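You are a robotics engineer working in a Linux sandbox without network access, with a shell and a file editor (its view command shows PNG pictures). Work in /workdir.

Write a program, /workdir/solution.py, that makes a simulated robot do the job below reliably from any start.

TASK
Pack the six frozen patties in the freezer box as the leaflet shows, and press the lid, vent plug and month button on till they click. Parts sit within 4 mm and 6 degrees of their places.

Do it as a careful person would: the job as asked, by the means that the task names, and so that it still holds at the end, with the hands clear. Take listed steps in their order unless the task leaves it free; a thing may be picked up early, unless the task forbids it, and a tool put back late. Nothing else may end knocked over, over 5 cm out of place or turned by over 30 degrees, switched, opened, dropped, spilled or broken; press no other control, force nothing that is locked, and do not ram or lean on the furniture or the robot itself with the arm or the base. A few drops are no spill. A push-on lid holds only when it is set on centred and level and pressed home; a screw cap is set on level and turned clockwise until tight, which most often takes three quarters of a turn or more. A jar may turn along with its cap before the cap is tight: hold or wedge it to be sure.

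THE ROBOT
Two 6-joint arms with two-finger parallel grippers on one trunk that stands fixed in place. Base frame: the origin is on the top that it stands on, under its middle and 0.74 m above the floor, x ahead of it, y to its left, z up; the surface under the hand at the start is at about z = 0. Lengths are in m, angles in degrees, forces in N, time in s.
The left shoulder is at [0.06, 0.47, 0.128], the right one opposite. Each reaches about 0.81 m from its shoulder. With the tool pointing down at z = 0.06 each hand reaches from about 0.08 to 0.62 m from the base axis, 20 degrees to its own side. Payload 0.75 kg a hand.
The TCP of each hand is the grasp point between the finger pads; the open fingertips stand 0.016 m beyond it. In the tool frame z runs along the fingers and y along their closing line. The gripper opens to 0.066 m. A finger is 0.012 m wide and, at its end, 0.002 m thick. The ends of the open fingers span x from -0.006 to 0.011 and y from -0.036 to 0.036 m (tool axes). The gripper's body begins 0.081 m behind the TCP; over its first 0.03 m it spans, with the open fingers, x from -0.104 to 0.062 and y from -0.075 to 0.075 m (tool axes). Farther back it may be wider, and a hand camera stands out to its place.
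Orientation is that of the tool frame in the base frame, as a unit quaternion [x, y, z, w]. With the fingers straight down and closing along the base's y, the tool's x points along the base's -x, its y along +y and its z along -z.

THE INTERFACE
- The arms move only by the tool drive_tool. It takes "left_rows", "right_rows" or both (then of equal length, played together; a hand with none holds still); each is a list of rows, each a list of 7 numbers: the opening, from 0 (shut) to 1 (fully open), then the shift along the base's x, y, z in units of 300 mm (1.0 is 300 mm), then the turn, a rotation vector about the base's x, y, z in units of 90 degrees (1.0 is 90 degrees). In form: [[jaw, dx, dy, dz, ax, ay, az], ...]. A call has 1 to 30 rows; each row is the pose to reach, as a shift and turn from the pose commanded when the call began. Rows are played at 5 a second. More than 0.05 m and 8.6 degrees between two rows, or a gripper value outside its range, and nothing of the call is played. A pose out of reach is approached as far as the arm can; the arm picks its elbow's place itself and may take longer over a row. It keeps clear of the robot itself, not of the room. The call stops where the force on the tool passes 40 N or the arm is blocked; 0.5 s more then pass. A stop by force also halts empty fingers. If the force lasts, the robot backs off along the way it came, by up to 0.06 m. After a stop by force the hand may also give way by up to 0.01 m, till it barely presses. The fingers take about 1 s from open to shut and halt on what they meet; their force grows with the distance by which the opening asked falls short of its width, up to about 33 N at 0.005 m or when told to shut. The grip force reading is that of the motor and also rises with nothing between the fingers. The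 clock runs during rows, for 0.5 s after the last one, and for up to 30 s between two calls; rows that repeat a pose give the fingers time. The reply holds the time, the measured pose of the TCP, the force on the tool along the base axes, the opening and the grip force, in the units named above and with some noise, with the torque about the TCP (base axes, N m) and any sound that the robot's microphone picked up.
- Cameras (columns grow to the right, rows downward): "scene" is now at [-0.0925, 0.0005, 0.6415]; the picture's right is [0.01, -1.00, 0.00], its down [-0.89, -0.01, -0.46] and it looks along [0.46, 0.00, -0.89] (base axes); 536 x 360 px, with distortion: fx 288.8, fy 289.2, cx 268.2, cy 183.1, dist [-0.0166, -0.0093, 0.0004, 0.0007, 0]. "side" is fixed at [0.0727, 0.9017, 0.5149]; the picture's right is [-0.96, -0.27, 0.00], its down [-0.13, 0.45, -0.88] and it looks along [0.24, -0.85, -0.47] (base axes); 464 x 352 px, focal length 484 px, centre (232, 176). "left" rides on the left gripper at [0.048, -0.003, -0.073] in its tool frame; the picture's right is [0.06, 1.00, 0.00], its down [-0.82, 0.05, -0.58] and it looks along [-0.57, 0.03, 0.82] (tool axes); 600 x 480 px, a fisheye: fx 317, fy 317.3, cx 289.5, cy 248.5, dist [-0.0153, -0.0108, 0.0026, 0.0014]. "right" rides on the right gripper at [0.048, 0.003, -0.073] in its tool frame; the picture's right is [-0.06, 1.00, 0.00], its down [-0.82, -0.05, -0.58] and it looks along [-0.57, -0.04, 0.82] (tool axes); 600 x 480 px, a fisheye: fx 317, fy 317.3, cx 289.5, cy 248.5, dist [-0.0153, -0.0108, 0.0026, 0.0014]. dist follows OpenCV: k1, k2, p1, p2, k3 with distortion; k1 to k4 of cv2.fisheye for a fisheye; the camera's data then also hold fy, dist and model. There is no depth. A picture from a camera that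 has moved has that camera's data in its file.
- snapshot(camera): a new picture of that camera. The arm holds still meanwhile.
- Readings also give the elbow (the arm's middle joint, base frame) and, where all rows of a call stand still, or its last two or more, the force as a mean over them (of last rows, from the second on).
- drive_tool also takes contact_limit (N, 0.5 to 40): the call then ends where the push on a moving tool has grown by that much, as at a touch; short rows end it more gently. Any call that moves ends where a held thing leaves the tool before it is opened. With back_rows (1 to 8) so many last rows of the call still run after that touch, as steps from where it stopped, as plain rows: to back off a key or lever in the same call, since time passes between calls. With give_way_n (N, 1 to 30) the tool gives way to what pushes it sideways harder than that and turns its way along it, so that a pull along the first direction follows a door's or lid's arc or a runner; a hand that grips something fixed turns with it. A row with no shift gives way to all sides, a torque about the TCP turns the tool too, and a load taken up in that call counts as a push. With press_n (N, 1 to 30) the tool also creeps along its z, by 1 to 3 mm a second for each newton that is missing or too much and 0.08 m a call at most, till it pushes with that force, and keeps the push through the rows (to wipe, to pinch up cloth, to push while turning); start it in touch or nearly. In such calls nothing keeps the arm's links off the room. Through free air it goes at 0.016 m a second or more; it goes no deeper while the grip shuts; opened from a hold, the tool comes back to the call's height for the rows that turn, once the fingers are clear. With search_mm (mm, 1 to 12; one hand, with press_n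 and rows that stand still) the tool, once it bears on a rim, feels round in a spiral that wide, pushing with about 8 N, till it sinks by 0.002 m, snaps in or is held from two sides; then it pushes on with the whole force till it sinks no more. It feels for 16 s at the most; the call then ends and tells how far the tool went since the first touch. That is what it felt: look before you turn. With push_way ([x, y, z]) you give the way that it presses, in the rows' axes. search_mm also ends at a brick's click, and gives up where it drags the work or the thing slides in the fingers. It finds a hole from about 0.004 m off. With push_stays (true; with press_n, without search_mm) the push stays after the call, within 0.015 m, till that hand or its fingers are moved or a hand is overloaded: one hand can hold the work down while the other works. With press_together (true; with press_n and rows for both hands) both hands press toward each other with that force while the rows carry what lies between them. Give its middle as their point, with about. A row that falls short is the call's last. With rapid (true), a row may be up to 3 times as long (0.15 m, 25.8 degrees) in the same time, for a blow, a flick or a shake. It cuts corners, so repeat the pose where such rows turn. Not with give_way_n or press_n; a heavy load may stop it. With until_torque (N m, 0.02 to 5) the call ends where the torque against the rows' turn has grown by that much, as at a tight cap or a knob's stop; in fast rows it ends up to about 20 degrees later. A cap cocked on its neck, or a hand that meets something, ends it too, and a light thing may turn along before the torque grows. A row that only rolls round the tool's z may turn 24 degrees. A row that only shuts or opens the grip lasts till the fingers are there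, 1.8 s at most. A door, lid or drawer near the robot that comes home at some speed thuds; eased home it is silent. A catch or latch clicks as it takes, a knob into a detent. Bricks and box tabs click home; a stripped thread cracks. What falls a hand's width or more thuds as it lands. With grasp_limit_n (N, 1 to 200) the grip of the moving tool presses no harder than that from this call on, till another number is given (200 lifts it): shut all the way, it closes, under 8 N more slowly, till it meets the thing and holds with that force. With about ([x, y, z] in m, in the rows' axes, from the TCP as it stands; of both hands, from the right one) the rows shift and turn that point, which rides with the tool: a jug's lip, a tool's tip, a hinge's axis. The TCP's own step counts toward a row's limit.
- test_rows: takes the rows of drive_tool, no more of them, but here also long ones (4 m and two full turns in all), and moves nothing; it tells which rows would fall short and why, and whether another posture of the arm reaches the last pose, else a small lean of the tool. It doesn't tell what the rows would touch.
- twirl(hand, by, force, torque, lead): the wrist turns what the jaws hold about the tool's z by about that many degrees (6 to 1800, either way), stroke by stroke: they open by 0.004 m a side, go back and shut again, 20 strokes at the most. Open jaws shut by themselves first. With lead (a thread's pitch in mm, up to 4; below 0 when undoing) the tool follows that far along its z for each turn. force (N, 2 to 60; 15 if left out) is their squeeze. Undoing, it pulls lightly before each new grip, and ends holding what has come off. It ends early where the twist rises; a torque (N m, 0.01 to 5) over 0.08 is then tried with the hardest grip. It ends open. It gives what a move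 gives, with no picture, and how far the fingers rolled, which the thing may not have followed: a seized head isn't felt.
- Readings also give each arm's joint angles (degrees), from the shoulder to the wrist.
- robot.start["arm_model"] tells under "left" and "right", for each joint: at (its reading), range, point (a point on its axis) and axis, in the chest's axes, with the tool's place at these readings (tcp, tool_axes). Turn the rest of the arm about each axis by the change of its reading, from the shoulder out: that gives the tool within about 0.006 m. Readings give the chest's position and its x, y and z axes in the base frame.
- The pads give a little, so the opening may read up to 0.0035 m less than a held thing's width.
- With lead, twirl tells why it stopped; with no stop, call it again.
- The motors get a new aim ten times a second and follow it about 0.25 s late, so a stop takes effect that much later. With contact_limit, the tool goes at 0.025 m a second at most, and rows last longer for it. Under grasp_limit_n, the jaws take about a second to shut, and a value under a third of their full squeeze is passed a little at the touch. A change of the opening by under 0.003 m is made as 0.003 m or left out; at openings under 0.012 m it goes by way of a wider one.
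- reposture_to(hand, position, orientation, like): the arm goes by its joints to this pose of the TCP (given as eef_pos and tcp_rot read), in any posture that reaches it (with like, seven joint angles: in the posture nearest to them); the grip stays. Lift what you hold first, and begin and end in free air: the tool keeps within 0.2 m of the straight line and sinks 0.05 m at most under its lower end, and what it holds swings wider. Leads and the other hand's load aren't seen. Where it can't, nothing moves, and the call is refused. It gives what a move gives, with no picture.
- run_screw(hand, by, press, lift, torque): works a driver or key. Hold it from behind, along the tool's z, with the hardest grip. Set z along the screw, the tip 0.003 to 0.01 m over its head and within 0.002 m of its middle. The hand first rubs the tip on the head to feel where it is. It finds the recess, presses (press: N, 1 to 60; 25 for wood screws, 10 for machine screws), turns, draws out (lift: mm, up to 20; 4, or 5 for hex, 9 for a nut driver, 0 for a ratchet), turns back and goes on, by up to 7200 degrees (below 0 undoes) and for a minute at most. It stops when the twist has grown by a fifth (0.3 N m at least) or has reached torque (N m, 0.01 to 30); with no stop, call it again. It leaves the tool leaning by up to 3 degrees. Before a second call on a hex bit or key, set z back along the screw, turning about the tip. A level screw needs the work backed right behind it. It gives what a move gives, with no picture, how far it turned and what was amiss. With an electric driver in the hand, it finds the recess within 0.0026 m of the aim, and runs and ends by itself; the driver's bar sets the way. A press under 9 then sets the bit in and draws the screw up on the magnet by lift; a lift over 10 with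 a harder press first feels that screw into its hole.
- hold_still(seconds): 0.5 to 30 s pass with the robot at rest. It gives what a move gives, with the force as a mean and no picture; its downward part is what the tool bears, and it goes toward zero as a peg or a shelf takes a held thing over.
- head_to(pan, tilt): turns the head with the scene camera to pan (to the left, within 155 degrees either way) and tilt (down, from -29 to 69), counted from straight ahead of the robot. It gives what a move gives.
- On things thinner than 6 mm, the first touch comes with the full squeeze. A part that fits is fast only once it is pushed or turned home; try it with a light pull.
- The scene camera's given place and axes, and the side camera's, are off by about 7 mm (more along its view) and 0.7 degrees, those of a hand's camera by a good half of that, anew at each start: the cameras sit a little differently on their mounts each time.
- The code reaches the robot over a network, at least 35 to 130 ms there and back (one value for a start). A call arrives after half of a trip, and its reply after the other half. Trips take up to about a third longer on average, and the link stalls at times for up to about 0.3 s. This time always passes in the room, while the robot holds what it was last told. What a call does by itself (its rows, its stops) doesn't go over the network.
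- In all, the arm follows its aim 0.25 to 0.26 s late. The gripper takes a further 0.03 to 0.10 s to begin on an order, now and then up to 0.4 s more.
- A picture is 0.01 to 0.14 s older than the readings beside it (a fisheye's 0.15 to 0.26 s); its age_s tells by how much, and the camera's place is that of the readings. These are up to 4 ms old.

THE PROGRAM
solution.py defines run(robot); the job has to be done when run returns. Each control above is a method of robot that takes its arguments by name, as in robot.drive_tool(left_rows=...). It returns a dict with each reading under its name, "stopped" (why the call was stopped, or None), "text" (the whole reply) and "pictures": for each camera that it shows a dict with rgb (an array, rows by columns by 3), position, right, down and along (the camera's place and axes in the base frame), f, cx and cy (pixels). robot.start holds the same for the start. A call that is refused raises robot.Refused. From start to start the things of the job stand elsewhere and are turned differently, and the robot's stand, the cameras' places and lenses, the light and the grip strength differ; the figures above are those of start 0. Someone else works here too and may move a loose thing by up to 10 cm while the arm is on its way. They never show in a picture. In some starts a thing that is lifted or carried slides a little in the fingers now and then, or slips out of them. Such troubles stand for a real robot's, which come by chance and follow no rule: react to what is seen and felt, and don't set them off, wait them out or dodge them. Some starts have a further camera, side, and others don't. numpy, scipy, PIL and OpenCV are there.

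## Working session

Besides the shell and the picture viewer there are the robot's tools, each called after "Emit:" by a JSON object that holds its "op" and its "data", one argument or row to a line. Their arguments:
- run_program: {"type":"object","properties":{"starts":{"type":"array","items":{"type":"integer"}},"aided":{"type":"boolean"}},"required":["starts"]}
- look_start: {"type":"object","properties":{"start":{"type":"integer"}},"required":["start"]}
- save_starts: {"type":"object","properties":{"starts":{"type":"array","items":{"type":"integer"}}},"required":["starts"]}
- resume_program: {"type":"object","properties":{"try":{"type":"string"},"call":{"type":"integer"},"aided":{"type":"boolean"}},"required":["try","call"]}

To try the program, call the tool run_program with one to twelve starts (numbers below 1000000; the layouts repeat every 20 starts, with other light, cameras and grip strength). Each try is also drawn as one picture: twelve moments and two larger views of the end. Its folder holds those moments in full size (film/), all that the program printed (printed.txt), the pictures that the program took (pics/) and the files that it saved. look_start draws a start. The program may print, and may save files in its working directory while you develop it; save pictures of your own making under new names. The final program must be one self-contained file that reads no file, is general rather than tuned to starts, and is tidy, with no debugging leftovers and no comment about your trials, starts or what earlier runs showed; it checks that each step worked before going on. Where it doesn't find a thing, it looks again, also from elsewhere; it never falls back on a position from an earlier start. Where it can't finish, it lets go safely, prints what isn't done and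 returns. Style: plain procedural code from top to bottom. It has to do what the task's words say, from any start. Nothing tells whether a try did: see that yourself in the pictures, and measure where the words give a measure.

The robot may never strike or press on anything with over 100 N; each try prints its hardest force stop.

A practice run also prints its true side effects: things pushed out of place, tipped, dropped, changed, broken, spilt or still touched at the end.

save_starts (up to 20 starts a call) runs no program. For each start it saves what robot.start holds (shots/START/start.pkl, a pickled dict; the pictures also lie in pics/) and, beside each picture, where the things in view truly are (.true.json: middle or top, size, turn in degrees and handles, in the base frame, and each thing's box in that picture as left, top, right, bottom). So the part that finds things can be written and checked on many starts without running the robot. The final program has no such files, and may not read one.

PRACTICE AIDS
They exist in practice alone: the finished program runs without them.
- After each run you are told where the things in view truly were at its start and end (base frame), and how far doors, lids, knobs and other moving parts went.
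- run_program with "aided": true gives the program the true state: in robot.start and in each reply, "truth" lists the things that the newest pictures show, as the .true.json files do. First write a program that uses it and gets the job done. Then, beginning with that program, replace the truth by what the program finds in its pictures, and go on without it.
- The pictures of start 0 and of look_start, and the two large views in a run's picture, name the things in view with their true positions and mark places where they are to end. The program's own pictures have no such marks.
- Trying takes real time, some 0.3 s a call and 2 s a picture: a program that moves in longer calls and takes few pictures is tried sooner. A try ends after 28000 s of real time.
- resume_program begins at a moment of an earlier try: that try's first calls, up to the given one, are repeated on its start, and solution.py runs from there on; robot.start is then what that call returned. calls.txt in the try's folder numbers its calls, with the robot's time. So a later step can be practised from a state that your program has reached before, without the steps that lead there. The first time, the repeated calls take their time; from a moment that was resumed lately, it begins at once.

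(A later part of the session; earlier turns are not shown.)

```bash
cd /workdir && cat src/e_look.py dev/hooks.py dev/b.sh dev/tw_offset.py
```

```text
# ---------------------------------------------------------------- looking with a hand's camera

LOOK_NOISE = np.diag(np.r_[[0.0003] * 3, np.radians([0.15] * 3)] ** 2)
STATE_DRIFT = np.diag(np.r_[np.radians([0.05] * 6), np.zeros(11)] ** 2)
GRIP_SPREAD = np.r_[0.003, 0.0007, 0.003, np.radians([1.0, 4.0, 1.5])]
ROUND_GRIP_SPREAD = np.r_[0.003, 0.0005, 0.002, np.radians([0.3, 1.5, 0.3])]


def take_picture(rig, arm):
    return rig["robot"].snapshot(camera=arm["name"])["pictures"][arm["name"]]


def fit_fingers(pic, stated, opening):
    """Finds the black fingers in their own camera's picture."""
    model = finger_model(opening)
    edges = model["edges"][::3]
    normal = edge_geometry(pic, stated, edges)[1]
    shifts = np.stack(np.meshgrid(np.arange(-14, 15), np.arange(-12, 13), np.arange(-20, 21, 2)), -1).reshape(-1, 1, 3) / 1000
    uv = project(pic, mapped(stated, edges[:, :3] + shifts))
    light = np.log(smooth(pic, 2.0).mean(2) + 10)
    score = np.clip(sample(light, uv + 4 * normal) - sample(light, uv - 4 * normal), 0, 1).mean(1)
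    pose = stated @ frame(*shifts[score.argmax(), 0])
    return fit_edges(pic, pose, model, [], pose, np.diag([0.004 ** 2] * 3 + [0.001 ** 2] * 3))


def calibrate_camera(rig, arm):
    """Measures where the camera sits on the gripper, against one background after another."""
    best = None
    side = np.sign(arm["points"][0, 1])
    for x, y, yaw in ((0.2, 0.14, -70), (0.22, 0.12, -120), (0.25, 0.15, -30), (0.2, 0.25, -100)):
        travel(rig, arm, frame(x, side * y, 0.17, side * yaw) @ FINGERS_DOWN)
        fit = fit_fingers(take_picture(rig, arm), inv(arm["stated mount"]), arm["opening"])
        if fit and (best is None or fit["share"] > best["share"]):
            best = fit
        if best and best["share"] > 0.9:
            break
    if best is None or best["share"] < 0.5:
        raise Trouble("the %s camera does not show its fingers" % arm["name"])
    arm["mount"] = inv(best["pose"])


def covers_for(arm, others=()):
    """What may stand between this hand's camera and a thing: the gripper, its load and the other things."""
    tool = inv(arm["mount"])
    covers = [(tool, gripper_solids(arm["opening"]))]
    if arm["held"]:
        covers.append((tool @ arm["grip"], COVERS[arm["held"]["kind"]]))
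    return covers + [(tool @ inv(tool_pose(arm)) @ other["pose"], COVERS[other["kind"]]) for other in others]


def pose_in(state):
    return frame(*state[13:16], np.degrees(state[16]))


def in_camera(arm, state):
    return inv(tool_pose(arm, state) @ arm["mount"]) @ pose_in(state)


def refine(arm, pic, model, covers, state, cov):
    """Fits the model, and corrects the thing's place and the arm's errors together."""
    expected = in_camera(arm, state)
    rate = np.array([untwist(inv(expected) @ in_camera(arm, state + step)) for step in 1e-4 * np.eye(17)]).T / 1e-4
    spread = rate @ cov @ rate.T + LOOK_NOISE
    fit = fit_edges(pic, expected, model, covers, expected, spread)
    if fit:
        gain = cov @ rate.T @ inv(spread)
        fit["state"] = state + gain @ untwist(inv(expected) @ fit["pose"])
        fit["cov"] = cov - gain @ (spread - inv(inv(spread) + fit["info"])) @ gain.T
    return fit


def locate(arm, pic, thing, span, others=()):
    """Looks for a level thing within span of its last place, and updates that place if it is there."""
    kind = thing["kind"]
    model, covers = MODELS[kind], covers_for(arm, others)
    turn = 0 if kind in RADIUS else min(10, 400 * span)
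    flips = (0, 180) if kind == "lid" and span > 0.02 else (0,)
    # As long as the wrist's errors are unknown, the search begins from several guesses at them.
    bends = np.radians([0, -2.5, 2.5, -5, 5]) if arm["cov"][3, 3] > np.radians(1.5) ** 2 else [0.0]
    fits = []
    for flip, pitch, roll in product(flips, bends, bends[:3]):
        state, cov = arm["state"].copy(), arm["cov"].copy()
        state[3:5] += pitch, 1.3 * roll
        camera = tool_pose(arm, state) @ arm["mount"]
        found = camera @ search_edges(pic, inv(camera) @ thing["pose"] @ frame(yaw=flip), model, covers, span, turn)
        state[13:] = *found[:2, 3], thing["rests at"], np.radians(yaw_of(found))
        cov[13:], cov[:, 13:] = 0, 0
        cov[13:, 13:] = np.diag([0.01, 0.01, thing["height spread"], 0.05]) ** 2
        fits.append(refine(arm, pic, model, covers, state, cov))
    fit = max(filter(None, fits), key=lambda fit: fit["share"], default=None)
    if arm["linked"] is thing:
        again = refine(arm, pic, model, covers, arm["state"], arm["cov"])
        if again and (not fit or again["share"] > fit["share"] - 0.04):
            fit = again
    if not fit or fit["share"] < LEAST_SHARE[kind]:
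        return None
    arm["state"], arm["cov"], arm["linked"] = fit["state"], fit["cov"] + STATE_DRIFT, thing
    thing["pose"] = pose_in(fit["state"])
    return fit


def look_at(rig, arm, thing, span, others=()):
    """Locates the thing from where the hand is, else from a little higher and farther back; gives the picture."""
    for step in (None, frame(x=0.015, z=-0.015)):
        if step is not None:
            move(rig, arm, tool_pose(arm) @ step)
        pic = take_picture(rig, arm)
        if arm["held"]:
            measure_grip(arm, pic)
        if locate(arm, pic, thing, span, others):
            return pic
    raise Trouble("the %s is not where it was" % thing["kind"])


def measure_grip(arm, pic):
    """Updates how the held thing sits in the fingers; if it has slid or swung, it is sought farther off."""
    kind, tool = arm["held"]["kind"], inv(arm["mount"])
    covers = [(tool, gripper_solids(arm["opening"]))]
    back = inv(arm["grip"])
    lever = np.cross(back[:3, 3], back[:3, :3], axisb=0, axisc=0)
    to_thing = np.block([[back[:3, :3], lever], [np.zeros((3, 3)), back[:3, :3]]])
    cov = to_thing @ np.diag((ROUND_GRIP_SPREAD if kind in RADIUS else GRIP_SPREAD) ** 2) @ to_thing.T
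    pinch = frame(x=PAD_X, z=0.01)
    slides = [pinch @ twist([x, 0, z, 0, np.radians(pitch), 0]) @ inv(pinch)
              for x in (0, -0.006, 0.006) for z in (0, 0.005) for pitch in (0, -9, 9)]
    fits = []
    for slide in slides:
        expected = tool @ slide @ arm["grip"]
        fits += filter(None, [fit_edges(pic, expected, MODELS[kind], covers, expected, cov)])
        if len(fits) == 1 and fits[0]["share"] > LEAST_SHARE[kind] + 0.1:
            break
    fit = max(fits, key=lambda fit: fit["share"] + 0.05 * (fit is fits[0]), default=None)
    if not fit or fit["share"] < LEAST_SHARE[kind]:
        raise Trouble("the %s does not sit right in the fingers" % kind)
    arm["grip"] = arm["mount"] @ fit["pose"]
    return fit
# ---- practice only
import pickle, time, traceback
LOG={'drive':[],'fits':[],'pics':[]}
TRUE={'freezer box':'box','patty rack':'rack','frozen patty':'patty','freezer box lid':'lid','vent plug':'plug','month button':'button'}
NOW=[0,0]
import builtins
_detail=open('detail.txt','w')
def print(*a):
    builtins.print(*a,file=_detail,flush=True)
    if str(a[0]).startswith(('Trouble','Not done','The box','END','STOPPED')): builtins.print(*a)
def install(rig):
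    g=globals(); rb=rig['robot']
    def keep(pic):
        for i,p in enumerate(LOG['pics']):
            if p['rgb'] is pic['rgb']: return i
        LOG['pics'].append({k:v for k,v in pic.items() if isinstance(k,str)}); return len(LOG['pics'])-1
    class P:
        start=rb.start; Refused=rb.Refused; last=None
        def __getattr__(s,n):
            def call(**k):
                r=getattr(rb,n)(**k); s.last=r; NOW[0]=r.get('time_s',NOW[0]); NOW[1]+=1
                if n=='snapshot':
                    p=list(r['pictures'].values())[0]; p['truth']=r.get('truth'); p['call']=NOW[1]
                    if k['camera']=='scene': print('  [%d] scene'%keep(p))
                if r.get('stopped'): print('STOPPED',NOW,r['stopped'])
                for line in r['text'].split('\n'):
                    if 'heard' in line.lower(): print('SOUND',NOW,line)
                return r
            return call
    rig['robot']=proxy=P()
    s0=g['send']
    def send(rig,arm,commands,still=1,**o):
        j0,p0=arm['joints'].copy(),arm['play'].copy(); h=arm['name']; goal=arm.pop('goal',None)
        try: s0(rig,arm,commands,still,**o)
        finally:
            r=proxy.last
            if h+'_ft_force' in r: LOG['drive'].append(dict(h=h,j0=j0,p0=p0,jg=goal,cmd=commands[-1] if commands else j0+p0,j1=arm['joints'].copy(),n=len(commands),F=np.r_[arm['force'],r[h+'_moment']],held=arm['held'] and arm['held']['kind'],t=r['time_s'],op=arm['opening'],call=NOW[1],T=tool_pose(arm),by=[f.name for f in traceback.extract_stack()[-6:-1]]))
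    g['send']=send
    d0=g['drive']
    def drive(rig,arm,path):
        j=arm['joints']
        for T in path[::4]+path[-1:]: j=joints_for(arm,T,j)
        arm['goal']=j; d0(rig,arm,path)
    g['drive']=drive
    t0=g['take_picture']
    def take_picture(rig,arm):
        pic=t0(rig,arm); pic['h']=arm['name']; pic['opening']=arm['opening']; pic['cam']=tool_pose(arm)@arm['mount']; pic['mount']=arm['mount']; keep(pic); return pic
    g['take_picture']=take_picture
    l0=g['locate']
    def locate(arm,pic,thing,span,others=(),**k):
        before=pickle.dumps((arm,thing,span,others,k)); old=thing['pose']
        f=l0(arm,pic,thing,span,others,**k); i=keep(pic)
        LOG['fits'].append(dict(pic=i,what=thing['kind'],fit=f,before=before,cam=tool_pose(arm)@arm['mount'],pose=thing['pose']))
        msg=''
        if f:
            msg='%.2f n%d at %s %.1f moved %s'%(f['share'],f['count'],np.round(thing['pose'][:3,3]*1e3,1),yaw_of(thing['pose']),np.round(gap(thing['pose'],old)[[0,1,2,5]]*[1e3,1e3,1e3,57.3],1))
        c=[t for t in pic.get('truth') or [] if TRUE.get(t['name'])==thing['kind']]
        if c:
            tr=min(c,key=lambda t:norm(np.r_[t['centre'][:2],t['foot_top_z'][0]]-thing['pose'][:3,3])); msg+=' true %s z%s y%s t%s'%(tr['centre'][:2],tr['foot_top_z'][0],tr['yaw'],tr.get('tilt'))
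        print('  [%d] %s %s%s'%(i,thing['kind'],'' if f else 'NOT FOUND',msg))
        return f
    g['locate']=locate
    m0=g['measure_grip']
    def measure_grip(arm,pic):
        before=pickle.dumps(arm); old=arm['grip']; f=None; k=arm['held']['kind']
        try: f=m0(arm,pic)
        finally:
            i=keep(pic); LOG['fits'].append(dict(pic=i,what='held '+k,fit=f,before=before,grip=arm['grip']))
            print('  [%d] held %s'%(i,k),'NOT FOUND' if not f else '%.2f n%d at %s change %s'%(f['share'],f['count'],np.round(arm['grip'][:3,3]*1e3,1),np.round(gap(arm['grip'],old)*([1e3]*3+[57.3]*3),1)))
        return f
    g['measure_grip']=measure_grip
    f0=g['fit_fingers']
    def fit_fingers(pic,*a):
        f=f0(pic,*a); LOG['fits'].append(dict(pic=keep(pic),what='fingers',fit=f)); print('  fingers',f and '%.2f'%f['share']); return f
    g['fit_fingers']=fit_fingers
    def trace(name,show):
        f0=g[name]
        def f(rig,*a,**k):
            if name in ('deliver','survey'): print('=====',name,NOW,show(rig,*a) if name=='deliver' else '')
            r=f0(rig,*a,**k)
            if name!='deliver': print('   >',name,show(rig,*a),np.round(r,4) if isinstance(r,float) else '')
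            return r
        g[name]=f
    miss=lambda arm,T:np.round(gap(T,tool_pose(arm))*([1e3]*3+[57.3]*3),1)
    trace('deliver',lambda rig,arm,t,*a:(t['kind'],np.round(t['pose'][:2,3],3).tolist()))
    trace('check_seat',lambda rig,arm,t:'off %s %s'%(t['kind'],np.round((t['pose']-rig['box']['pose']@t['seat'])[:3,3]*1e3,1)))
    trace('drag',lambda rig,arm,d:'%s F %s'%(np.round(d[:2]*1e3,1),' '.join('%.0f'%d['F'][2] for d in LOG['drive'][-18:] if 'drag' in d['by'])))
    trace('survey',lambda rig,*a:'leaflet %s '%np.round(rig['leaflet'],3)+' '.join('%s%s'%(t['kind'],np.round(t['pose'][:2,3]*1e3).astype(int)) for t in rig['loose']))
    trace('lower',lambda rig,arm,T,*a:'z %.4f miss %s F %s'%(T[2,3],miss(arm,T),arm['force']))
    trace('grasp',lambda rig,arm,*a:'%s %s yaw %.0f wrist %.0f lean %.0f room %.3f opening %.4f'%(a[0]['kind'],arm['name'],yaw_of(tool_pose(arm)),unrolled(arm,tool_pose(arm))[3],57.3*unrolled(arm,tool_pose(arm))[5],room(rig,arm,tool_pose(arm)),arm['opening']))
    trace('press',lambda rig,arm,*a:' '.join('%.0f'%d['F'][2] for d in LOG['drive'][-47:] if 'press' in d['by']))
    trace('release',lambda rig,arm,*a:'opening %.4f'%[d for d in LOG['drive'] if 'set_jaw' in d['by']][-1]['op'])
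    LOG['rig']=rig
def dump():
    rig=LOG.pop('rig'); LOG['arms']={a['name']:a for a in rig['arms']}
    for p in LOG['pics']: p['rgb']=cv2.imencode('.png',p['rgb'])[1]
    pickle.dump(LOG,open('log.pkl','wb'))
    print('END',NOW)
np.set_printoptions(suppress=True,linewidth=170)

_insist,_run=insist,run
def insist(rig,*a):
    if 'rig' not in LOG:
        install(rig); globals().get('tweak',lambda rig:0)(rig)
    return _insist(rig,*a)
def run(robot):
    try: _run(robot)
    finally: dump()
cd /workdir; for f in src/[a-f]_*.py dev/hooks.py "$@"; do cat $f; echo; echo; done > solution.py; python3 -m py_compile solution.py
def tweak(rig):
    g=globals(); s0=g['set_down']; rng=np.random.default_rng(1)
    def set_down(rig,arm,holder,seat):
        if arm['held']['kind']=='patty' and rng.random()<0.6:
            a=rng.uniform(0,6.28); seat=seat@frame(0.0045*np.cos(a),0.002*np.sin(a))
        s0(rig,arm,holder,seat)
    g['set_down']=set_down
```

```bash
cd /workdir && cat src/b_edges.py src/c_find.py
```

```text
# ---------------------------------------------------------------- edge models
# An edge point is a row: place (3), the normals of the two faces that meet there (3 + 3), and its look.

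WHITE, GROOVE, BLUE, SPOT, CLEAR, TOP, BLACK, GLINT, MEAT, RED, YELLOW, CHAMFER = range(12)
STEP, LINE, ANY = range(3)
# look: weights of red, green and blue; shape of the profile; judged by hue alone; an outline only;
# the contrast that counts half; scatter in pixels; roughness of the edge in metres
LOOKS = np.array([
    [0.0, 0.0, 1.0, STEP, 0, 1, 0.20, 0.5, 0],
    [-0.33, -0.33, -0.33, LINE, 0, 0, 0.03, 1.2, 0],
    [-1.0, 0.0, 1.0, STEP, 0, 1, 0.30, 0.5, 0],
    [1.0, 0.0, -1.0, STEP, 0, 0, 0.50, 0.4, 0],
    [-1.0, 0.0, 1.0, STEP, 1, 1, 0.07, 0.7, 0],
    [0.33, 0.33, 0.33, STEP, 0, 0, 0.08, 1.0, 0],
    [-0.33, -0.33, -0.33, STEP, 0, 0, 0.30, 0.5, 0],
    [-1.0, 0.0, 1.0, LINE, 1, 0, 0.025, 0.7, 0],
    [0.0, 0.0, 0.0, ANY, 0, 1, 0.15, 0.8, 0.0007],
    [1.0, -1.0, 0.0, STEP, 0, 1, 0.20, 0.6, 0],
    [0.0, 1.0, -1.0, STEP, 0, 1, 0.20, 0.6, 0],
    [0.0, 0.0, 0.0, ANY, 0, 0, 0.09, 0.6, 0],
])


def line_edge(a, b, first, second, look, step=0.004, trim=0.003):
    a, b = np.array(a, float), np.array(b, float)
    length = norm(b - a)
    count = max(2, int((length - 2 * trim) / step + 1.41))
    share = np.linspace(trim / length, 1 - trim / length, count)[:, None]
    return np.c_[a + (b - a) * share, np.tile(np.r_[first, second, look], (count, 1))]


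def square_edge(cx, cy, hx, hy, z, face, look, trim=0.003):
    sides = []
    for s in (1, -1):
        sides.append(line_edge([cx + s * hx, cy - hy, z], [cx + s * hx, cy + hy, z], face, [s, 0, 0], look, trim=trim))
        sides.append(line_edge([cx - hx, cy + s * hy, z], [cx + hx, cy + s * hy, z], face, [0, s, 0], look, trim=trim))
    return np.vstack(sides)


def upright_edges(cx, cy, hx, hy, z0, z1, look):
    return np.vstack([line_edge([cx + a * hx, cy + b * hy, z0], [cx + a * hx, cy + b * hy, z1], [a, 0, 0], [0, b, 0], look)
                      for a in (1, -1) for b in (1, -1)])


def circle_edge(cx, cy, radius, z, face, look, count=36):
    turn = np.arange(count) * 2 * np.pi / count
    out = np.c_[np.cos(turn), np.sin(turn), np.zeros(count)]
    return np.c_[out * radius + [cx, cy, z], np.tile(face, (count, 1)), out, np.full(count, look)]


# Sizes of the parts. A rack's and a round part's origin is the middle of its underside,
# the box's the middle of its rim and the lid's the middle of its top face.
BOX_X, BOX_Y, BOX_HEIGHT, BOX_WALL, BOX_FLOOR = 0.086, 0.055, 0.073, 0.003, 0.004
RACK_X, RACK_Y, RACK_HEIGHT, RACK_PLATE = 0.0815, 0.0505, 0.022, 0.004
RING_X, RING_RADIUS = 0.0435, 0.0305
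LID_X, LID_Y, LID_DEPTH, LID_HANDLE, LID_PLATE = 0.09, 0.059, 0.012, 0.017, 0.004
PEG_X = {"plug": -0.0544, "button": 0.0544}
SPOT_RADIUS = {"plug": 0.015, "button": 0.021}
RADIUS = {"patty": 0.0266, "plug": 0.012, "button": 0.018}
HEIGHT = {"patty": 0.016, "plug": 0.0145, "button": 0.0145}


def rack_model():
    edges = [square_edge(0, 0, RACK_X, RACK_Y, RACK_PLATE, UP, WHITE, 0.01),
             square_edge(0, 0, RACK_X, RACK_Y, 0, -UP, WHITE, 0.01),
             square_edge(0, 0, 0.0037, 0.0275, RACK_HEIGHT, UP, TOP, 0.002)]
    solids = [block(0, 0, 0.004, 0.028, 0, RACK_HEIGHT)]
    for a in (1, -1):
        edges.append(circle_edge(a * RING_X, 0, RING_RADIUS, RACK_PLATE + 0.0005, UP, GROOVE))
        for b in (1, -1):
            post = (a * (RACK_X - 0.004), b * (RACK_Y - 0.004), 0.004, 0.004)
            edges += [square_edge(*post, RACK_HEIGHT, UP, WHITE, 0.002), upright_edges(*post, RACK_PLATE, RACK_HEIGHT, WHITE)]
            solids.append(block(*post, 0, RACK_HEIGHT))
    return {"edges": np.vstack(edges), "solids": solids + [block(0, 0, RACK_X, RACK_Y, 0, RACK_PLATE)]}


def lid_model():
    edges = [square_edge(0, 0, LID_X, LID_Y, 0, UP, BLUE), square_edge(0, 0, LID_X, LID_Y, -LID_DEPTH, -UP, BLUE)]
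    edges += [circle_edge(PEG_X[kind], 0, SPOT_RADIUS[kind], 0, UP, SPOT, 32) for kind in PEG_X]
    return {"edges": np.vstack(edges),
            "solids": [block(0, 0, 0.007, 0.025, 0, LID_HANDLE), block(0, 0, LID_X, LID_Y, -LID_DEPTH, 0)]}


def box_model():
    edges = [square_edge(0, 0, BOX_X, BOX_Y, 0, UP, CLEAR, 0.006),
             square_edge(0, 0, BOX_X, BOX_Y, -BOX_HEIGHT, -UP, CLEAR, 0.006),
             upright_edges(0, 0, BOX_X - 0.0006, BOX_Y - 0.0006, -BOX_HEIGHT, 0, CLEAR),
             square_edge(0, 0, BOX_X - 0.0012, BOX_Y - 0.0012, 0, UP, GLINT, 0.006)]
    return {"edges": np.vstack(edges), "solids": []}


def patty_model():
    radius, top = RADIUS["patty"], HEIGHT["patty"] - 0.002
    return {"edges": np.vstack([circle_edge(0, 0, radius, top, UP, MEAT, 60), circle_edge(0, 0, radius, 0.002, -UP, MEAT, 60)]),
            "solids": [drum(0, 0, radius, 0.002, top)]}


def cap_model(kind, look):
    """A solid, chamfered top over a skirt that lets some light through."""
    radius, top = RADIUS[kind], HEIGHT[kind]
    shoulder = circle_edge(0, 0, radius, top - 0.0018, UP, CHAMFER, 40)
    edges = [circle_edge(0, 0, radius - 0.0015, top, UP, CHAMFER, 60), shoulder[:, [0, 1, 2, 6, 7, 8, 3, 4, 5, 9]],
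             circle_edge(0, 0, radius, top - 0.0018, UP, look, 60), circle_edge(0, 0, radius, 0, -UP, look, 60)]
    return {"edges": np.vstack(edges), "solids": []}


def finger_model(opening):
    near, far = [0.008, 0, 0.016], [-0.0023, 0, 0.016]
    lines = [(near, far, [0, -1, 1]), (far, [-0.0207, 0.0051, -0.035], [-1, -1, 0]),
             ([0.008, 0.0008, 0.016], [0.0136, 0.0163, -0.015], [0, 1, 1])]
    edges = []
    for side in (1, -1):
        for a, b, out in lines:
            a, b = (np.array([a, b]) + [0, opening / 2, 0]) * [1, side, 1]
            along = (b - a) / norm(b - a)
            face = np.cross(along, np.array(out) * [1, side, 1])
            out = np.cross(face, along)
            face *= np.sign(face @ ([0.048, 0, -0.073] - a))
            edges.append(line_edge(a, b, face / norm(face), out / norm(out), BLACK, 0.0016, 0.002))
    return {"edges": np.vstack(edges), "solids": []}


MODELS = {"box": box_model(), "rack": rack_model(), "lid": lid_model(), "patty": patty_model(),
          "plug": cap_model("plug", RED), "button": cap_model("button", YELLOW)}
COVERS = {kind: [drum(0, 0, RADIUS[kind], 0, HEIGHT[kind], 0.0015)] if kind in RADIUS
          else [planes - [0, 0, 0, 0.0015] for planes in MODELS[kind]["solids"]] for kind in MODELS}
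LEAST_SHARE = {"box": 0.5, "rack": 0.45, "lid": 0.6, "patty": 0.75, "plug": 0.5, "button": 0.5}


# ---------------------------------------------------------------- fitting a model to a picture


def edges_in_view(pic, pose, model, covers):
    """The model's edge points that the camera sees when the thing has this pose in the camera's frame."""
    edges = model["edges"]
    eye = inv(pose)[:3, 3]
    sight = eye - edges[:, :3]
    first, second = (sight * edges[:, 3:6]).sum(1) > 0, (sight * edges[:, 6:9]).sum(1) > 0
    outline = LOOKS[edges[:, 9].astype(int), 5] > 0
    edges, outline = edges[np.where(outline, first != second, first)], outline[np.where(outline, first != second, first)]
    ok = np.ones(len(edges), bool)
    beside = edges[:, :3] + 0.0006 * (edges[:, 3:6] + edges[:, 6:9])
    for planes in model["solids"]:
        ok &= ~blocked(planes, eye, beside, np.where(outline, 2.0, 1.0))
    points = mapped(pose, edges[:, :3])
    return edges[ok & ~hidden(covers, points) & in_picture(pic, project(pic, points))]


def edge_geometry(pic, pose, edges):
    """Pixels, outward normals, and how the pixels move with a small twist of the thing."""
    points, tiny = edges[:, :3], 1e-5
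    uv = project(pic, mapped(pose, points))
    rate = np.stack([project(pic, mapped(pose, points + tiny * axis)) - uv for axis in np.eye(3)], -1) / tiny
    along = np.einsum("nij,nj->ni", rate, np.cross(edges[:, 3:6], edges[:, 6:9]))
    normal = np.c_[-along[:, 1], along[:, 0]] / (norm(along, axis=1)[:, None] + 1e-9)
    outward = edges[:, 3:6] * LOOKS[edges[:, 9].astype(int), 5:6] + edges[:, 6:9]
    normal *= np.sign(np.einsum("ni,nij,nj->n", normal, rate, outward))[:, None]
    return uv, normal, np.concatenate([rate, np.cross(points[:, None, :], rate)], -1)


def contrast(inner, middle, outer, looks):
    """How strongly colours taken across an edge show the edge's look, in units of that look's contrast."""
    shape, hue = looks[..., 3], looks[..., 4] > 0
    level = np.maximum(inner.mean(-1), outer.mean(-1)) + 15
    a, m, b = ((c * looks[..., :3]).sum(-1) / np.where(hue, c.mean(-1) + 15, 1.0) for c in (inner, middle, outer))
    raw = np.where(shape == STEP, a - b, np.where(shape == LINE, m - np.maximum(a, b), norm(inner - outer, axis=-1)))
    return raw, np.maximum(raw / np.where(hue, 1.0, level) / looks[..., 6], 0)


def edge_peaks(pic, uv, normal, looks, reach):
    """For each edge point the likeliest places along its normal (pixels), and their weights."""
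    steps = np.arange(-reach - 3, reach + 3.01, 0.5)
    along = np.c_[-normal[:, 1], normal[:, 0]][:, None]
    spots = uv[:, None] + steps[None, :, None] * normal[:, None]
    colours = sum(sample(smooth(pic), spots + k * along) for k in (-2.4, -0.8, 0.8, 2.4)) / 4
    centre = np.arange(6, len(steps) - 6)
    half = np.where(looks[:, 3] == LINE, 6, 3)[:, None]
    rows = np.arange(len(uv))[:, None]
    raw, strength = contrast(colours[rows, centre - half], colours[:, centre], colours[rows, centre + half], looks[:, None])
    before, here, after = raw[:, :-2], raw[:, 1:-1], raw[:, 2:]
    weight = ((here >= before) & (here > after)) * (strength ** 2 / (1 + strength ** 2))[:, 1:-1]
    place = steps[centre[1:-1]] + 0.25 * np.clip((before - after) / np.minimum(before - 2 * here + after, -1e-9), -1, 1)
    best = np.argsort(-weight, axis=1)[:, :4]
    return place[rows, best], weight[rows, best]


def search_edges(pic, pose, model, covers, span, turn):
    """The best match on a grid of level shifts (up to span) and turns (up to turn degrees)."""
    edges = edges_in_view(pic, pose, model, covers)
    edges = edges[::len(edges) // 120 + 1]
    if len(edges) < 8:
        return pose
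    looks = LOOKS[edges[:, 9].astype(int)]
    grid = np.arange(-span, span + 1e-9, max(0.0015, span / 14))
    shifts = np.stack(np.meshgrid(grid, grid, [0.0]), -1).reshape(-1, 1, 3)
    best_score, best_pose = -1.0, pose
    for yaw in np.linspace(-turn, turn, 2 * int(np.ceil(turn / 2)) + 1):
        turned = pose @ frame(yaw=yaw)
        normal = edge_geometry(pic, turned, edges)[1]
        uv = project(pic, mapped(turned, edges[:, :3] + shifts))
        strength = contrast(*(sample(smooth(pic, 1.6), uv + k * normal) for k in (-4, 0, 4)), looks)[1]
        score = (strength ** 2 / (1 + strength ** 2)).mean(1)
        if score.max() > best_score:
            best_score, best_pose = score.max(), turned @ frame(*shifts[score.argmax(), 0])
    return best_pose


def fit_edges(pic, pose, model, covers, expected, cov):
    """Draws the model from pose onto the picture's edges, under a prior round the expected pose.

    Gives the pose in the camera's frame, the share of edge points that found their edge, their
    number, and the information that the edges alone hold about the pose; None if too little shows.
    """
    prior = inv(cov)
    for reach, widths, starts in ((12, (4, 3, 3, 2, 2, 1.5, 1.2, 1.2), 48), (7, (1.5, 1.2, 1.0), 1), (7, (1.0, 1.0), 1)):
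        edges = edges_in_view(pic, pose, model, covers)
        if len(edges) < 12:
            return None
        looks = LOOKS[edges[:, 9].astype(int)]
        uv, normal, rate = edge_geometry(pic, pose, edges)
        rate = np.einsum("ni,nij->nj", normal, rate)
        rough = looks[:, 8] * norm(rate[:, :3], axis=1)
        place, weight = edge_peaks(pic, uv, normal, looks, reach)
        offset = untwist(inv(expected) @ pose)
        spread = np.linalg.cholesky(inv(prior + rate.T @ rate / len(rate) / 9.0))
        tries = np.random.default_rng(0).normal(size=(starts, 6)) @ spread.T
        tries[0] = 0
        for width in widths:
            near = weight * np.exp(-0.5 * ((place - (tries @ rate.T)[:, :, None]) / np.hypot(width, rough)[:, None]) ** 2)
            found = near.sum(2)
            aim = (near * place).sum(2) / (found + 1e-9)
            trust = found / (found + 0.3) / (looks[:, 7] ** 2 + rough ** 2 + (0.4 * width) ** 2) / 5
            info = (rate.T * trust[:, None]) @ rate
            tries = np.linalg.solve(info + prior, ((trust * aim) @ rate - prior @ offset)[..., None])[..., 0]
        away = tries + offset
        best = np.argmax(np.minimum(found, 1).sum(1) - 0.5 * ((away @ prior) * away).sum(1))
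        pose = pose @ twist(tries[best])
    return {"pose": pose, "share": np.mean(found[best] > 0.3), "count": len(edges), "info": info[best],
            "edges": edges, "found": found[best]}


# ---------------------------------------------------------------- finding things by colour in the head's picture

CELL = 0.0025
GRID = np.stack(np.meshgrid(np.arange(-0.1, 0.68, CELL), np.arange(-0.72, 0.72, CELL), [0.0], indexing="ij"), -1)[:, :, 0]
# Lowest and highest blueness, pinkness and lightness against the table's wood, and how soft these bounds are.
TINTS = {"wood": ([-0.2, -0.09, -0.7], [0.17, 0.05, 0.45], 0.02),
         "box": ([0.04, -0.04, -0.45], [0.17, 0.06, 0.35], 0.02),
         "rack": ([0.14, -0.04, -0.25], [0.4, 0.11, 1.2], 0.03),
         "patty": ([-0.18, 0.05, -0.35], [0.12, 0.24, 0.8], 0.02),
         "lid": ([0.45, -0.4, -1.1], [1.4, 0.05, 0.3], 0.08),
         "plug": ([-1.1, 0.3, -2.4], [-0.15, 1.1, -0.05], 0.07),
         "button": ([-1.6, -1.5, -0.6], [-0.4, -0.35, 0.8], 0.1)}
LEAST_SCORE = {"rack": 0.6, "lid": 0.5, "patty": 0.67, "plug": 0.6, "button": 0.4}
LEAFLET_HALF_WIDTH = 0.21
HALF_SIZE = {"box": (BOX_X, BOX_Y), "rack": (RACK_X, RACK_Y), "lid": (LID_X, LID_Y)}


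def tints_at(pic, height):
    """The picture laid flat at this height, as blueness, pinkness and lightness against the table's wood."""
    uv = project(pic, mapped(inv(camera_pose(pic)), GRID + height * UP))
    red, green, blue = np.log(sample(smooth(pic), uv) + 6).transpose(2, 0, 1)
    tints, shown = np.dstack([(blue - red) / 2, (blue + red) / 2 - green, green]), in_picture(pic, uv, 0)
    wood = shown & (abs(GRID[..., 0] - 0.22) < 0.2) & (abs(GRID[..., 1]) < 0.2)
    return np.where(shown[..., None], tints - np.median(tints[wood], axis=0), 0)


def likeness(tints, kind):
    low, high, soft = TINTS[kind]
    inside = np.minimum(tints - low, high - tints) / (soft * np.array([1, 1, 4]))
    return np.clip(0.5 + 0.5 * inside.min(-1), 0, 1).astype(np.float32)


def outside(kind, pose, points):
    """How far points lie outside the footprint of a thing; below zero inside."""
    local = mapped(inv(levelled(pose)), points)[..., :2]
    if kind in RADIUS:
        return norm(local, axis=-1) - RADIUS[kind]
    beyond = abs(local) - HALF_SIZE[kind]
    return norm(np.maximum(beyond, 0), axis=-1) + np.minimum(beyond.max(-1), 0)


def band_mean(image, kind, yaw, inner, outer):
    """At each place, the image's mean over a band round the outline of a thing that stands there."""
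    steps = np.arange(-48, 49) * CELL
    depth = outside(kind, frame(yaw=yaw), np.stack(np.meshgrid(steps, steps, [0.0], indexing="ij"), -1)[:, :, 0])
    band = ((depth >= inner) & (depth < outer)).astype(np.float32)
    return cv2.filter2D(image, -1, band / band.sum())


def sightings(pic, kind, height, allowed):
    """The places where the thing's colour fills its outline and ends there, the best first."""
    tints = tints_at(pic, height)
    own = likeness(tints, kind)
    foreign = np.max([likeness(tints, other) for other in (kind, "rack", "lid", "patty")], axis=0)
    yaws, rim = ([0.0], 0.02) if kind in RADIUS else (np.arange(-90.0, 90.0, 6.0), 0.013)
    scores = np.array([band_mean(own, kind, yaw, -0.025, -0.002) * (1 - band_mean(foreign, kind, yaw, 0.005, rim))
                       for yaw in yaws])
    score, found = scores.max(0) * allowed, []
    while len(found) < 8:
        peak = np.unravel_index(cv2.GaussianBlur(score, (0, 0), 1.5).argmax(), score.shape)
        if score[peak] < LEAST_SCORE[kind]:
            break
        found.append(frame(*GRID[peak][:2], height, yaws[scores[:, peak[0], peak[1]].argmax()]))
        score = score * (outside(kind, found[-1], GRID) > 0.02)
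    return found


def sight_box(pic, allowed, filled):
    """Fits the box's outline round the likeliest patches of clear plastic and filling; the best fit comes first."""
    tints = tints_at(pic, BOX_HEIGHT / 2)
    own = np.max([likeness(tints, kind) for kind in (("box", "rack", "patty") if filled else ("box",))], axis=0)
    score = (cv2.GaussianBlur(own, (0, 0), 0.035 / CELL) - 0.8 * cv2.GaussianBlur(own, (0, 0), 0.09 / CELL)) * allowed
    camera, found = camera_pose(pic), []
    for _ in range(2):
        peak = np.unravel_index(score.argmax(), score.shape)
        pose = search_edges(pic, inv(camera) @ frame(*GRID[peak][:2], BOX_HEIGHT), MODELS["box"], [], 0.04, 90)
        fit = fit_edges(pic, pose, MODELS["box"], [], pose, np.diag([0.008, 0.008, 0.004, 0.01, 0.01, 0.1]) ** 2)
        if fit and fit["share"] > 0.25:
            found.append((fit["share"] * score[peak], at_height(levelled(camera @ fit["pose"]), BOX_HEIGHT)))
        score = score * (norm(GRID - GRID[peak], axis=-1) > 0.1)
    return [pose for _, pose in sorted(found, key=lambda entry: -entry[0])]


def sight_leaflet(pic):
    """The middle of the leaflet's foot: where the wide stretch of printed paper at the back begins."""
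    tints = tints_at(pic, 0.0)
    paper = np.maximum(likeness(tints, "rack"), likeness(tints, "lid"))
    stripes = cv2.blur(paper, (int(2 * LEAFLET_HALF_WIDTH / CELL), 1)) * (abs(GRID[..., 1]) < 0.25)
    behind = np.cumsum(stripes[::-1] - 0.4, axis=0)[::-1]
    return GRID[np.unravel_index(behind.argmax(), behind.shape)][:2]
```

```bash
cd /workdir && ls runs/ && cat dev/dr.py dev/show.py && ls runs/018* && grep -n "plug" runs/018*115*/detail.txt | head -50
```

```text
012_start101
012_start102
012_start103
012_start105
012_start107
012_start119
013_start102
013_start103
013_start104
013_start105
013_start106
013_start108
013_start109
013_start110
013_start113
013_start117
013_start118
013_start119
017_start103
017_start105
017_start114
017_start119
018_start109
018_start111
018_start112
018_start113
018_start115
018_start116
from show import *
# dr.py RUN call0 call1
L=load(sys.argv[1]); a,b=int(sys.argv[2]),int(sys.argv[3])
for d in L['drive']:
    if a<=d['call']<=b:
        print(d['call'],d['h'][0],d['by'][-3:-1],'n',d['n'],'xyz',np.round(d['T'][:3,3]*1e3,1),'j',np.round(np.degrees(d['j1']),1),'goal-j',np.round(np.degrees(d['jg']-d['j1']),2) if d['jg'] is not None else None,'cmd-j',np.round(np.degrees(d['cmd']-d['j1']),2),'F',np.round(d['F'][:3]))
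import sys; sys.path.insert(0,'/workdir/dev')
from u import *
import glob as _g
np.set_printoptions(suppress=True,linewidth=170)
for f in sorted(_g.glob('/workdir/src/[a-e]*.py')): exec(open(f).read())
def load(run):
    d=_g.glob(f'/workdir/runs/{run}*')[0]; L=pickle.load(open(d+'/log.pkl','rb'))
    for p in L['pics']: p['rgb']=cv2.imdecode(p['rgb'],1)
    return L
def overlay(p,fits,s=1.5,g=.7,tag=''):
    im=cv2.resize(gam(p['rgb'],g),None,fx=s,fy=s,interpolation=cv2.INTER_CUBIC)
    for r in fits:
      if r:
        for u,w in zip(project(p,mapped(r['pose'],r['edges'][:,:3])),r['found']): cv2.circle(im,tuple(np.round(u*s+(s-1)/2).astype(int)),1,(0,255,0) if w>.3 else (255,0,255),-1)
    cv2.putText(im,tag,(4,22),0,.7,(255,255,0),2)
    return im
if __name__=='__main__':
    L=load(sys.argv[1]); ids=[int(x) for x in sys.argv[2].split(',')]; s=float(sys.argv[3]) if len(sys.argv)>3 else 1
    n=int(sys.argv[4]) if len(sys.argv)>4 else (2 if len(ids)<=4 else 3)
    tile([overlay(L['pics'][i],[f['fit'] for f in L['fits'] if f['pic']==i and len(sys.argv)<6],s,tag=str(i)) for i in ids],n)
runs/018_start109:
calls.txt
detail.txt
film
film.png
log.pkl
pics
printed.txt
solution.py

runs/018_start111:
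calls.txt
detail.txt
film
film.png
log.pkl
pics
printed.txt
solution.py

runs/018_start112:
calls.txt
detail.txt
film
film.png
log.pkl
pics
printed.txt
solution.py

runs/018_start113:
calls.txt
detail.txt
film
film.png
log.pkl
pics
printed.txt
solution.py

runs/018_start115:
calls.txt
detail.txt
film
film.png
log.pkl
pics
printed.txt
solution.py

runs/018_start116:
calls.txt
detail.txt
film
film.png
log.pkl
pics
printed.txt
solution.py
6:   > survey leaflet [0.551 0.11 ] lid[ 475 -255] rack[340 460] rack[478 460] rack[ 338 -263] patty[383 322] patty[283 322] patty[485 322] patty[ 283 -123] patty[ 385 -123] patty[ 485 -120] plug[170 375] button[ 158 -143] 
40:   > survey leaflet [0.557 0.116] lid[ 480 -253] rack[ 343 -260] rack[483 462] patty[ 285 -120] patty[388 325] patty[488 325] patty[ 388 -120] patty[260 385] patty[ 488 -118] plug[173 377] button[ 160 -140] 
220:===== deliver [1178.2, 668] ('plug', [0.173, 0.377])
221:  [92] plug 0.71 n137 at [178.8 373.9   1.5] 0.0 moved [ 6.3 -3.6 -0.5  0. ] true [0.175, 0.375] z0.0 y26.0 t0
222:  [93] plug 0.82 n137 at [179.3 374.2   1. ] 0.0 moved [ 0.5  0.3 -0.5  0. ] true [0.175, 0.375] z0.0 y26.0 t0
224:   > grasp plug left yaw -40 wrist -1 lean -0 room 0.039 opening 0.0232 
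225:  [94] held plug 0.89 n111 at [ 2.6 -0.1 19.7] change [-0.2 -0.1  0.6  0.  -0.  -0. ]
226:  [95] held plug 0.76 n109 at [ 3.2 -0.2 18.6] change [ 0.6 -0.1 -1.1  0.   0.5 -0. ]
228:  [96] held plug 0.78 n110 at [ 3.2 -0.2 18.5] change [ 0.1 -0.  -0.1  0.   0.2 -0. ]
230:  [97] held plug 0.76 n110 at [ 3.4 -0.3 18.4] change [ 0.1 -0.  -0.2  0.   0.3 -0. ]
235:  [98] plug 0.57 n137 at [155.8  12.3  77.7] 0.5 moved [ 0.3 -3.7  0.6 -0. ] true [0.15, 0.014] z0.077 y-19.0 t17
236:   > check_seat off plug [ 0.3 -3.7  0.6] 
241:  [99] plug 0.60 n137 at [156.9  14.7  77.8] 0.7 moved [ 1.4 -0.5  0.8 -0. ] true [0.15, 0.015] z0.077 y-20.0 t6
242:   > check_seat off plug [ 1.4 -0.5  0.8] 
267:The box is packed; lid, vent plug and month button have clicked home.
```

```bash
cd /workdir && sed -n 195,270p runs/018_start115/detail.txt; for r in runs/01[378]*; do echo $r; grep -E "^  \[[0-9]+\] (plug|button) .* z0.0[78]" $r/detail.txt | awk '{printf "   %s %s ", $2, $NF}'; echo; done
```

```text
   > lower z 0.0713 miss [-0.  -0.6 -1.9 -0.2  0.1  0.1] F [0.3 3.8 8.3] 0.0019
   > release opening 0.0562 
  [82] rack 0.88 n197 at [205.2  16.8  47.8] 1.0 moved [-0.1 -0.3  0.1  0.1] true [0.204, 0.017] z0.048 y0.0 t0
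  [82] patty 0.98 n60 at [162.3  14.6  51.4] -179.0 moved [ 0.6 -1.4 -0.3 -0. ] true [0.161, 0.015] z0.052 y80.0 t0
   > check_seat off patty [ 0.6 -1.4 -0.3] 
  [83] box 0.91 n218 at [204.1  16.3  73. ] 0.9 moved [-1.1 -0.4  0.2 -0.2] true [0.204, 0.016] z0.0 y0.0 t0
===== deliver [1078.0, 610] ('lid', [0.48, -0.253])
  [84] lid 1.00 n189 at [ 481.9 -252.1   15.6] -89.2 moved [1.9 0.4 1.6 0.8] true [0.48, -0.251] z0.004 y-90.0 t0
  [85] lid 1.00 n145 at [ 481.6 -252.    15.6] -89.2 moved [-0.3  0.1  0.  -0. ] true [0.48, -0.251] z0.004 y-90.0 t0
   > lower z 0.0356 miss [-0.7  0.4  0.7  0.  -0.1 -0.1] F [0.2 0.8 4.1] -0.0007
   > grasp lid right yaw 1 wrist -27 lean 0 room 0.080 opening 0.0156 
  [86] held lid 1.00 n108 at [-8.3 -0.2 17.9] change [-0.3 -0.2 -0.4 -0.4 -0.2  0.1]
  [87] held lid 1.00 n108 at [-8.5 -0.2 17.9] change [-0.1 -0.   0.   0.   0.1  0.1]
  [87] box 0.60 n90 at [204.9  15.5  72.9] 0.7 moved [ 0.8 -0.9 -0.1 -0.1] true [0.204, 0.016] z0.0 y0.0 t0
  [88] held lid 1.00 n108 at [-8.5 -0.2 17.9] change [ 0. -0.  0.  0.  0. -0.]
  [88] box 0.66 n85 at [204.9  15.6  72.9] 0.7 moved [-0.1  0.1 -0.   0. ] true [0.204, 0.016] z0.0 y0.0 t0
  [89] held lid 1.00 n108 at [-8.4 -0.2 17.9] change [ 0. -0. -0. -0. -0. -0.]
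   > lower z 0.0969 miss [ 0.2  0.4 -0.8  0.   0.1 -0. ] F [-1.1 -2.1  1.2] 0.0008
   > lower z 0.0958 miss [ 0.2 -0.4 -1.  -0.3  0.  -0. ] F [1.8 5.2 8.6] 0.001
SOUND [1151.8, 656] heard: snap
   > press 11 8 8 12 15 12 13 17 21 6 
   > release opening 0.0274 
  [90] lid 1.00 n174 at [205.1  15.4  77.4] 0.8 moved [ 0.3 -0.1  0.5  0. ] true [0.204, 0.016] z0.065 y0.0 t0
   > check_seat off lid [ 0.3 -0.1  0.5] 
  [91] lid 1.00 n176 at [208.8  16.5  77.5] 0.6 moved [ 3.7  1.1  0.1 -0.2] true [0.204, 0.016] z0.065 y0.0 t0
===== deliver [1178.2, 668] ('plug', [0.173, 0.377])
  [92] plug 0.71 n137 at [178.8 373.9   1.5] 0.0 moved [ 6.3 -3.6 -0.5  0. ] true [0.175, 0.375] z0.0 y26.0 t0
  [93] plug 0.82 n137 at [179.3 374.2   1. ] 0.0 moved [ 0.5  0.3 -0.5  0. ] true [0.175, 0.375] z0.0 y26.0 t0
   > lower z 0.0215 miss [-0.1  0.3 -0.3  0.1  0.2 -0.2] F [-0.3 -1.3  4.9] 0.0003
   > grasp plug left yaw -40 wrist -1 lean -0 room 0.039 opening 0.0232 
  [94] held plug 0.89 n111 at [ 2.6 -0.1 19.7] change [-0.2 -0.1  0.6  0.  -0.  -0. ]
  [95] held plug 0.76 n109 at [ 3.2 -0.2 18.6] change [ 0.6 -0.1 -1.1  0.   0.5 -0. ]
  [95] lid 1.00 n133 at [209.7  16.9  77.3] 0.5 moved [ 0.9  0.3 -0.3 -0.1] true [0.204, 0.016] z0.065 y0.0 t0
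  [96] held plug 0.78 n110 at [ 3.2 -0.2 18.5] change [ 0.1 -0.  -0.1  0.   0.2 -0. ]
  [96] lid 1.00 n132 at [209.9  16.7  77.4] 0.6 moved [ 0.2 -0.2  0.1  0. ] true [0.204, 0.016] z0.065 y0.0 t0
  [97] held plug 0.76 n110 at [ 3.4 -0.3 18.4] change [ 0.1 -0.  -0.2  0.   0.3 -0. ]
   > lower z 0.0994 miss [-0.3  1.1 -2.   0.4 -0.1  0.2] F [-0.1  0.1  8.3] 0.002
   > lower z 0.0968 miss [ 0.   1.5 -2.6  0.6  0.1 -0.1] F [-0.5 -4.7 11.1] 0.0026
   > release opening 0.0350 
  [98] lid 1.00 n167 at [209.9  16.5  77.1] 0.5 moved [-0.  -0.2 -0.3 -0.1] true [0.204, 0.016] z0.065 y0.0 t0
  [98] plug 0.57 n137 at [155.8  12.3  77.7] 0.5 moved [ 0.3 -3.7  0.6 -0. ] true [0.15, 0.014] z0.077 y-19.0 t17
   > check_seat off plug [ 0.3 -3.7  0.6] 
   > lower z 0.1106 miss [-0.2 -0.1 -2.2  0.3  0.1 -0.1] F [ 0.4 -5.5 12.3] 0.0022
SOUND [1256.5, 715] heard: snap
   > press 11 14 13 13 5 
  [99] lid 1.00 n168 at [210.   15.9  77. ] 0.7 moved [ 0.1 -0.5 -0.   0.2] true [0.204, 0.015] z0.065 y0.0 t0
  [99] plug 0.60 n137 at [156.9  14.7  77.8] 0.7 moved [ 1.4 -0.5  0.8 -0. ] true [0.15, 0.015] z0.077 y-20.0 t6
   > check_seat off plug [ 1.4 -0.5  0.8] 
  [100] lid 0.98 n162 at [204.9  15.2  77.4] 0.7 moved [-5.  -0.8  0.4  0.1] true [0.204, 0.015] z0.065 y0.0 t0
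===== deliver [1279.8, 725] ('button', [0.16, -0.14])
  [101] button 0.73 n135 at [ 162.9 -138.3    1.1] 0.0 moved [ 2.9  1.7 -0.9  0. ] true [0.161, -0.139] z0.0 y16.0 t0
  [102] button 0.87 n135 at [ 162.7 -138.9    1.3] 0.0 moved [-0.1 -0.6  0.2  0. ] true [0.161, -0.139] z0.0 y16.0 t0
   > lower z 0.0218 miss [ 0.2  0.3 -0.4 -0.2 -0.1  0.1] F [ 0.4 -0.1  4.7] 0.0004
   > grasp button right yaw 90 wrist 17 lean 0 room 0.056 opening 0.0346 
  [103] held button 0.85 n110 at [ 2.1  0.  19.3] change [-0.7  0.   0.1 -0.  -0.7  0. ]
  [104] held button 0.81 n110 at [ 2.4  0.  19.1] change [ 0.2 -0.  -0.1 -0.   0.6 -0. ]
  [104] lid 1.00 n121 at [204.9  14.3  77.2] 0.8 moved [-0.  -0.9 -0.2  0.1] true [0.204, 0.015] z0.065 y0.0 t0
  [105] held button 0.79 n110 at [ 2.5  0.  18.9] change [ 0.1  0.  -0.3  0.   0.1  0. ]
  [105] lid 1.00 n124 at [204.9  14.3  77.2] 0.8 moved [-0.  0.  0. -0.] true [0.204, 0.015] z0.065 y0.0 t0
  [106] held button 0.78 n110 at [ 2.6  0.  18.7] change [ 0.1  0.  -0.1  0.   0.2  0. ]
   > lower z 0.0997 miss [ 0.5  1.2 -1.3  0.1 -0.2 -0.1] F [ 1.2 -0.7  0. ] 0.0013
   > lower z 0.0969 miss [-0.  -0.2 -2.4 -0.2 -0.  -0.1] F [-0.4 -2.7  3.1] 0.0024
   > release opening 0.0467 
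  [107] lid 1.00 n152 at [205.   14.6  77. ] 1.0 moved [ 0.1  0.3 -0.2  0.2] true [0.204, 0.015] z0.065 y0.0 t0
  [107] button 0.77 n135 at [259.2  15.2  78.7] 1.0 moved [-0.2 -0.3  1.7 -0. ] true [0.258, 0.015] z0.079 y15.0 t0
   > check_seat off button [-0.2 -0.3  1.7] 
   > lower z 0.1105 miss [-0.2  0.3  1.7 -0.  -0.  -0. ] F [1.8 5.6 3.7] -0.0017
SOUND [1375.8, 787] heard: snap
   > press 2 3 8 6 14 13 12 14 18 19 1 
  [108] lid 1.00 n155 at [204.9  14.4  76.5] 0.9 moved [-0.1 -0.2 -0.5 -0.1] true [0.204, 0.015] z0.065 y0.0 t0
  [108] button 0.73 n135 at [259.1  14.9  78. ] 0.9 moved [-0.1 -0.4  1.5  0. ] true [0.258, 0.015] z0.077 y15.0 t0
   > check_seat off button [-0.1 -0.4  1.5] 
The box is packed; lid, vent plug and month button have clicked home.
END [1390.8, 794]
runs/013_start102

runs/013_start103

runs/013_start104

runs/013_start105

runs/013_start106

runs/013_start108

runs/013_start109

runs/013_start110

runs/013_start113

runs/013_start117

runs/013_start118

runs/013_start119

runs/017_start103
   plug t1    plug t4    button t0    button t0 
runs/017_start105
   plug t2    plug t1    button t0    button t0 
runs/017_start114
   plug t1    plug t2    button t0    button t0 
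runs/017_start119
   plug t4    plug t0    button t0    button t0 
runs/018_start109
   plug t3    plug t0    button t0    button t0 
runs/018_start111
   plug t6    plug t2    button t0    button t0 
runs/018_start112
   plug t14    plug t2    button t0    button t0 
runs/018_start113
   plug t14    plug t0    button t0    button t0 
runs/018_start115
   plug t17    plug t6    button t0    button t0 
runs/018_start116
   plug t15    plug t1    button t0    button t0 grep: runs/013_start102/detail.txt: No such file or directory
grep: runs/013_start103/detail.txt: No such file or directory
grep: runs/013_start104/detail.txt: No such file or directory
grep: runs/013_start105/detail.txt: No such file or directory
grep: runs/013_start106/detail.txt: No such file or directory
grep: runs/013_start108/detail.txt: No such file or directory
grep: runs/013_start109/detail.txt: No such file or directory
grep: runs/013_start110/detail.txt: No such file or directory
grep: runs/013_start113/detail.txt: No such file or directory
grep: runs/013_start117/detail.txt: No such file or directory
grep: runs/013_start118/detail.txt: No such file or directory
grep: runs/013_start119/detail.txt: No such file or directory
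```

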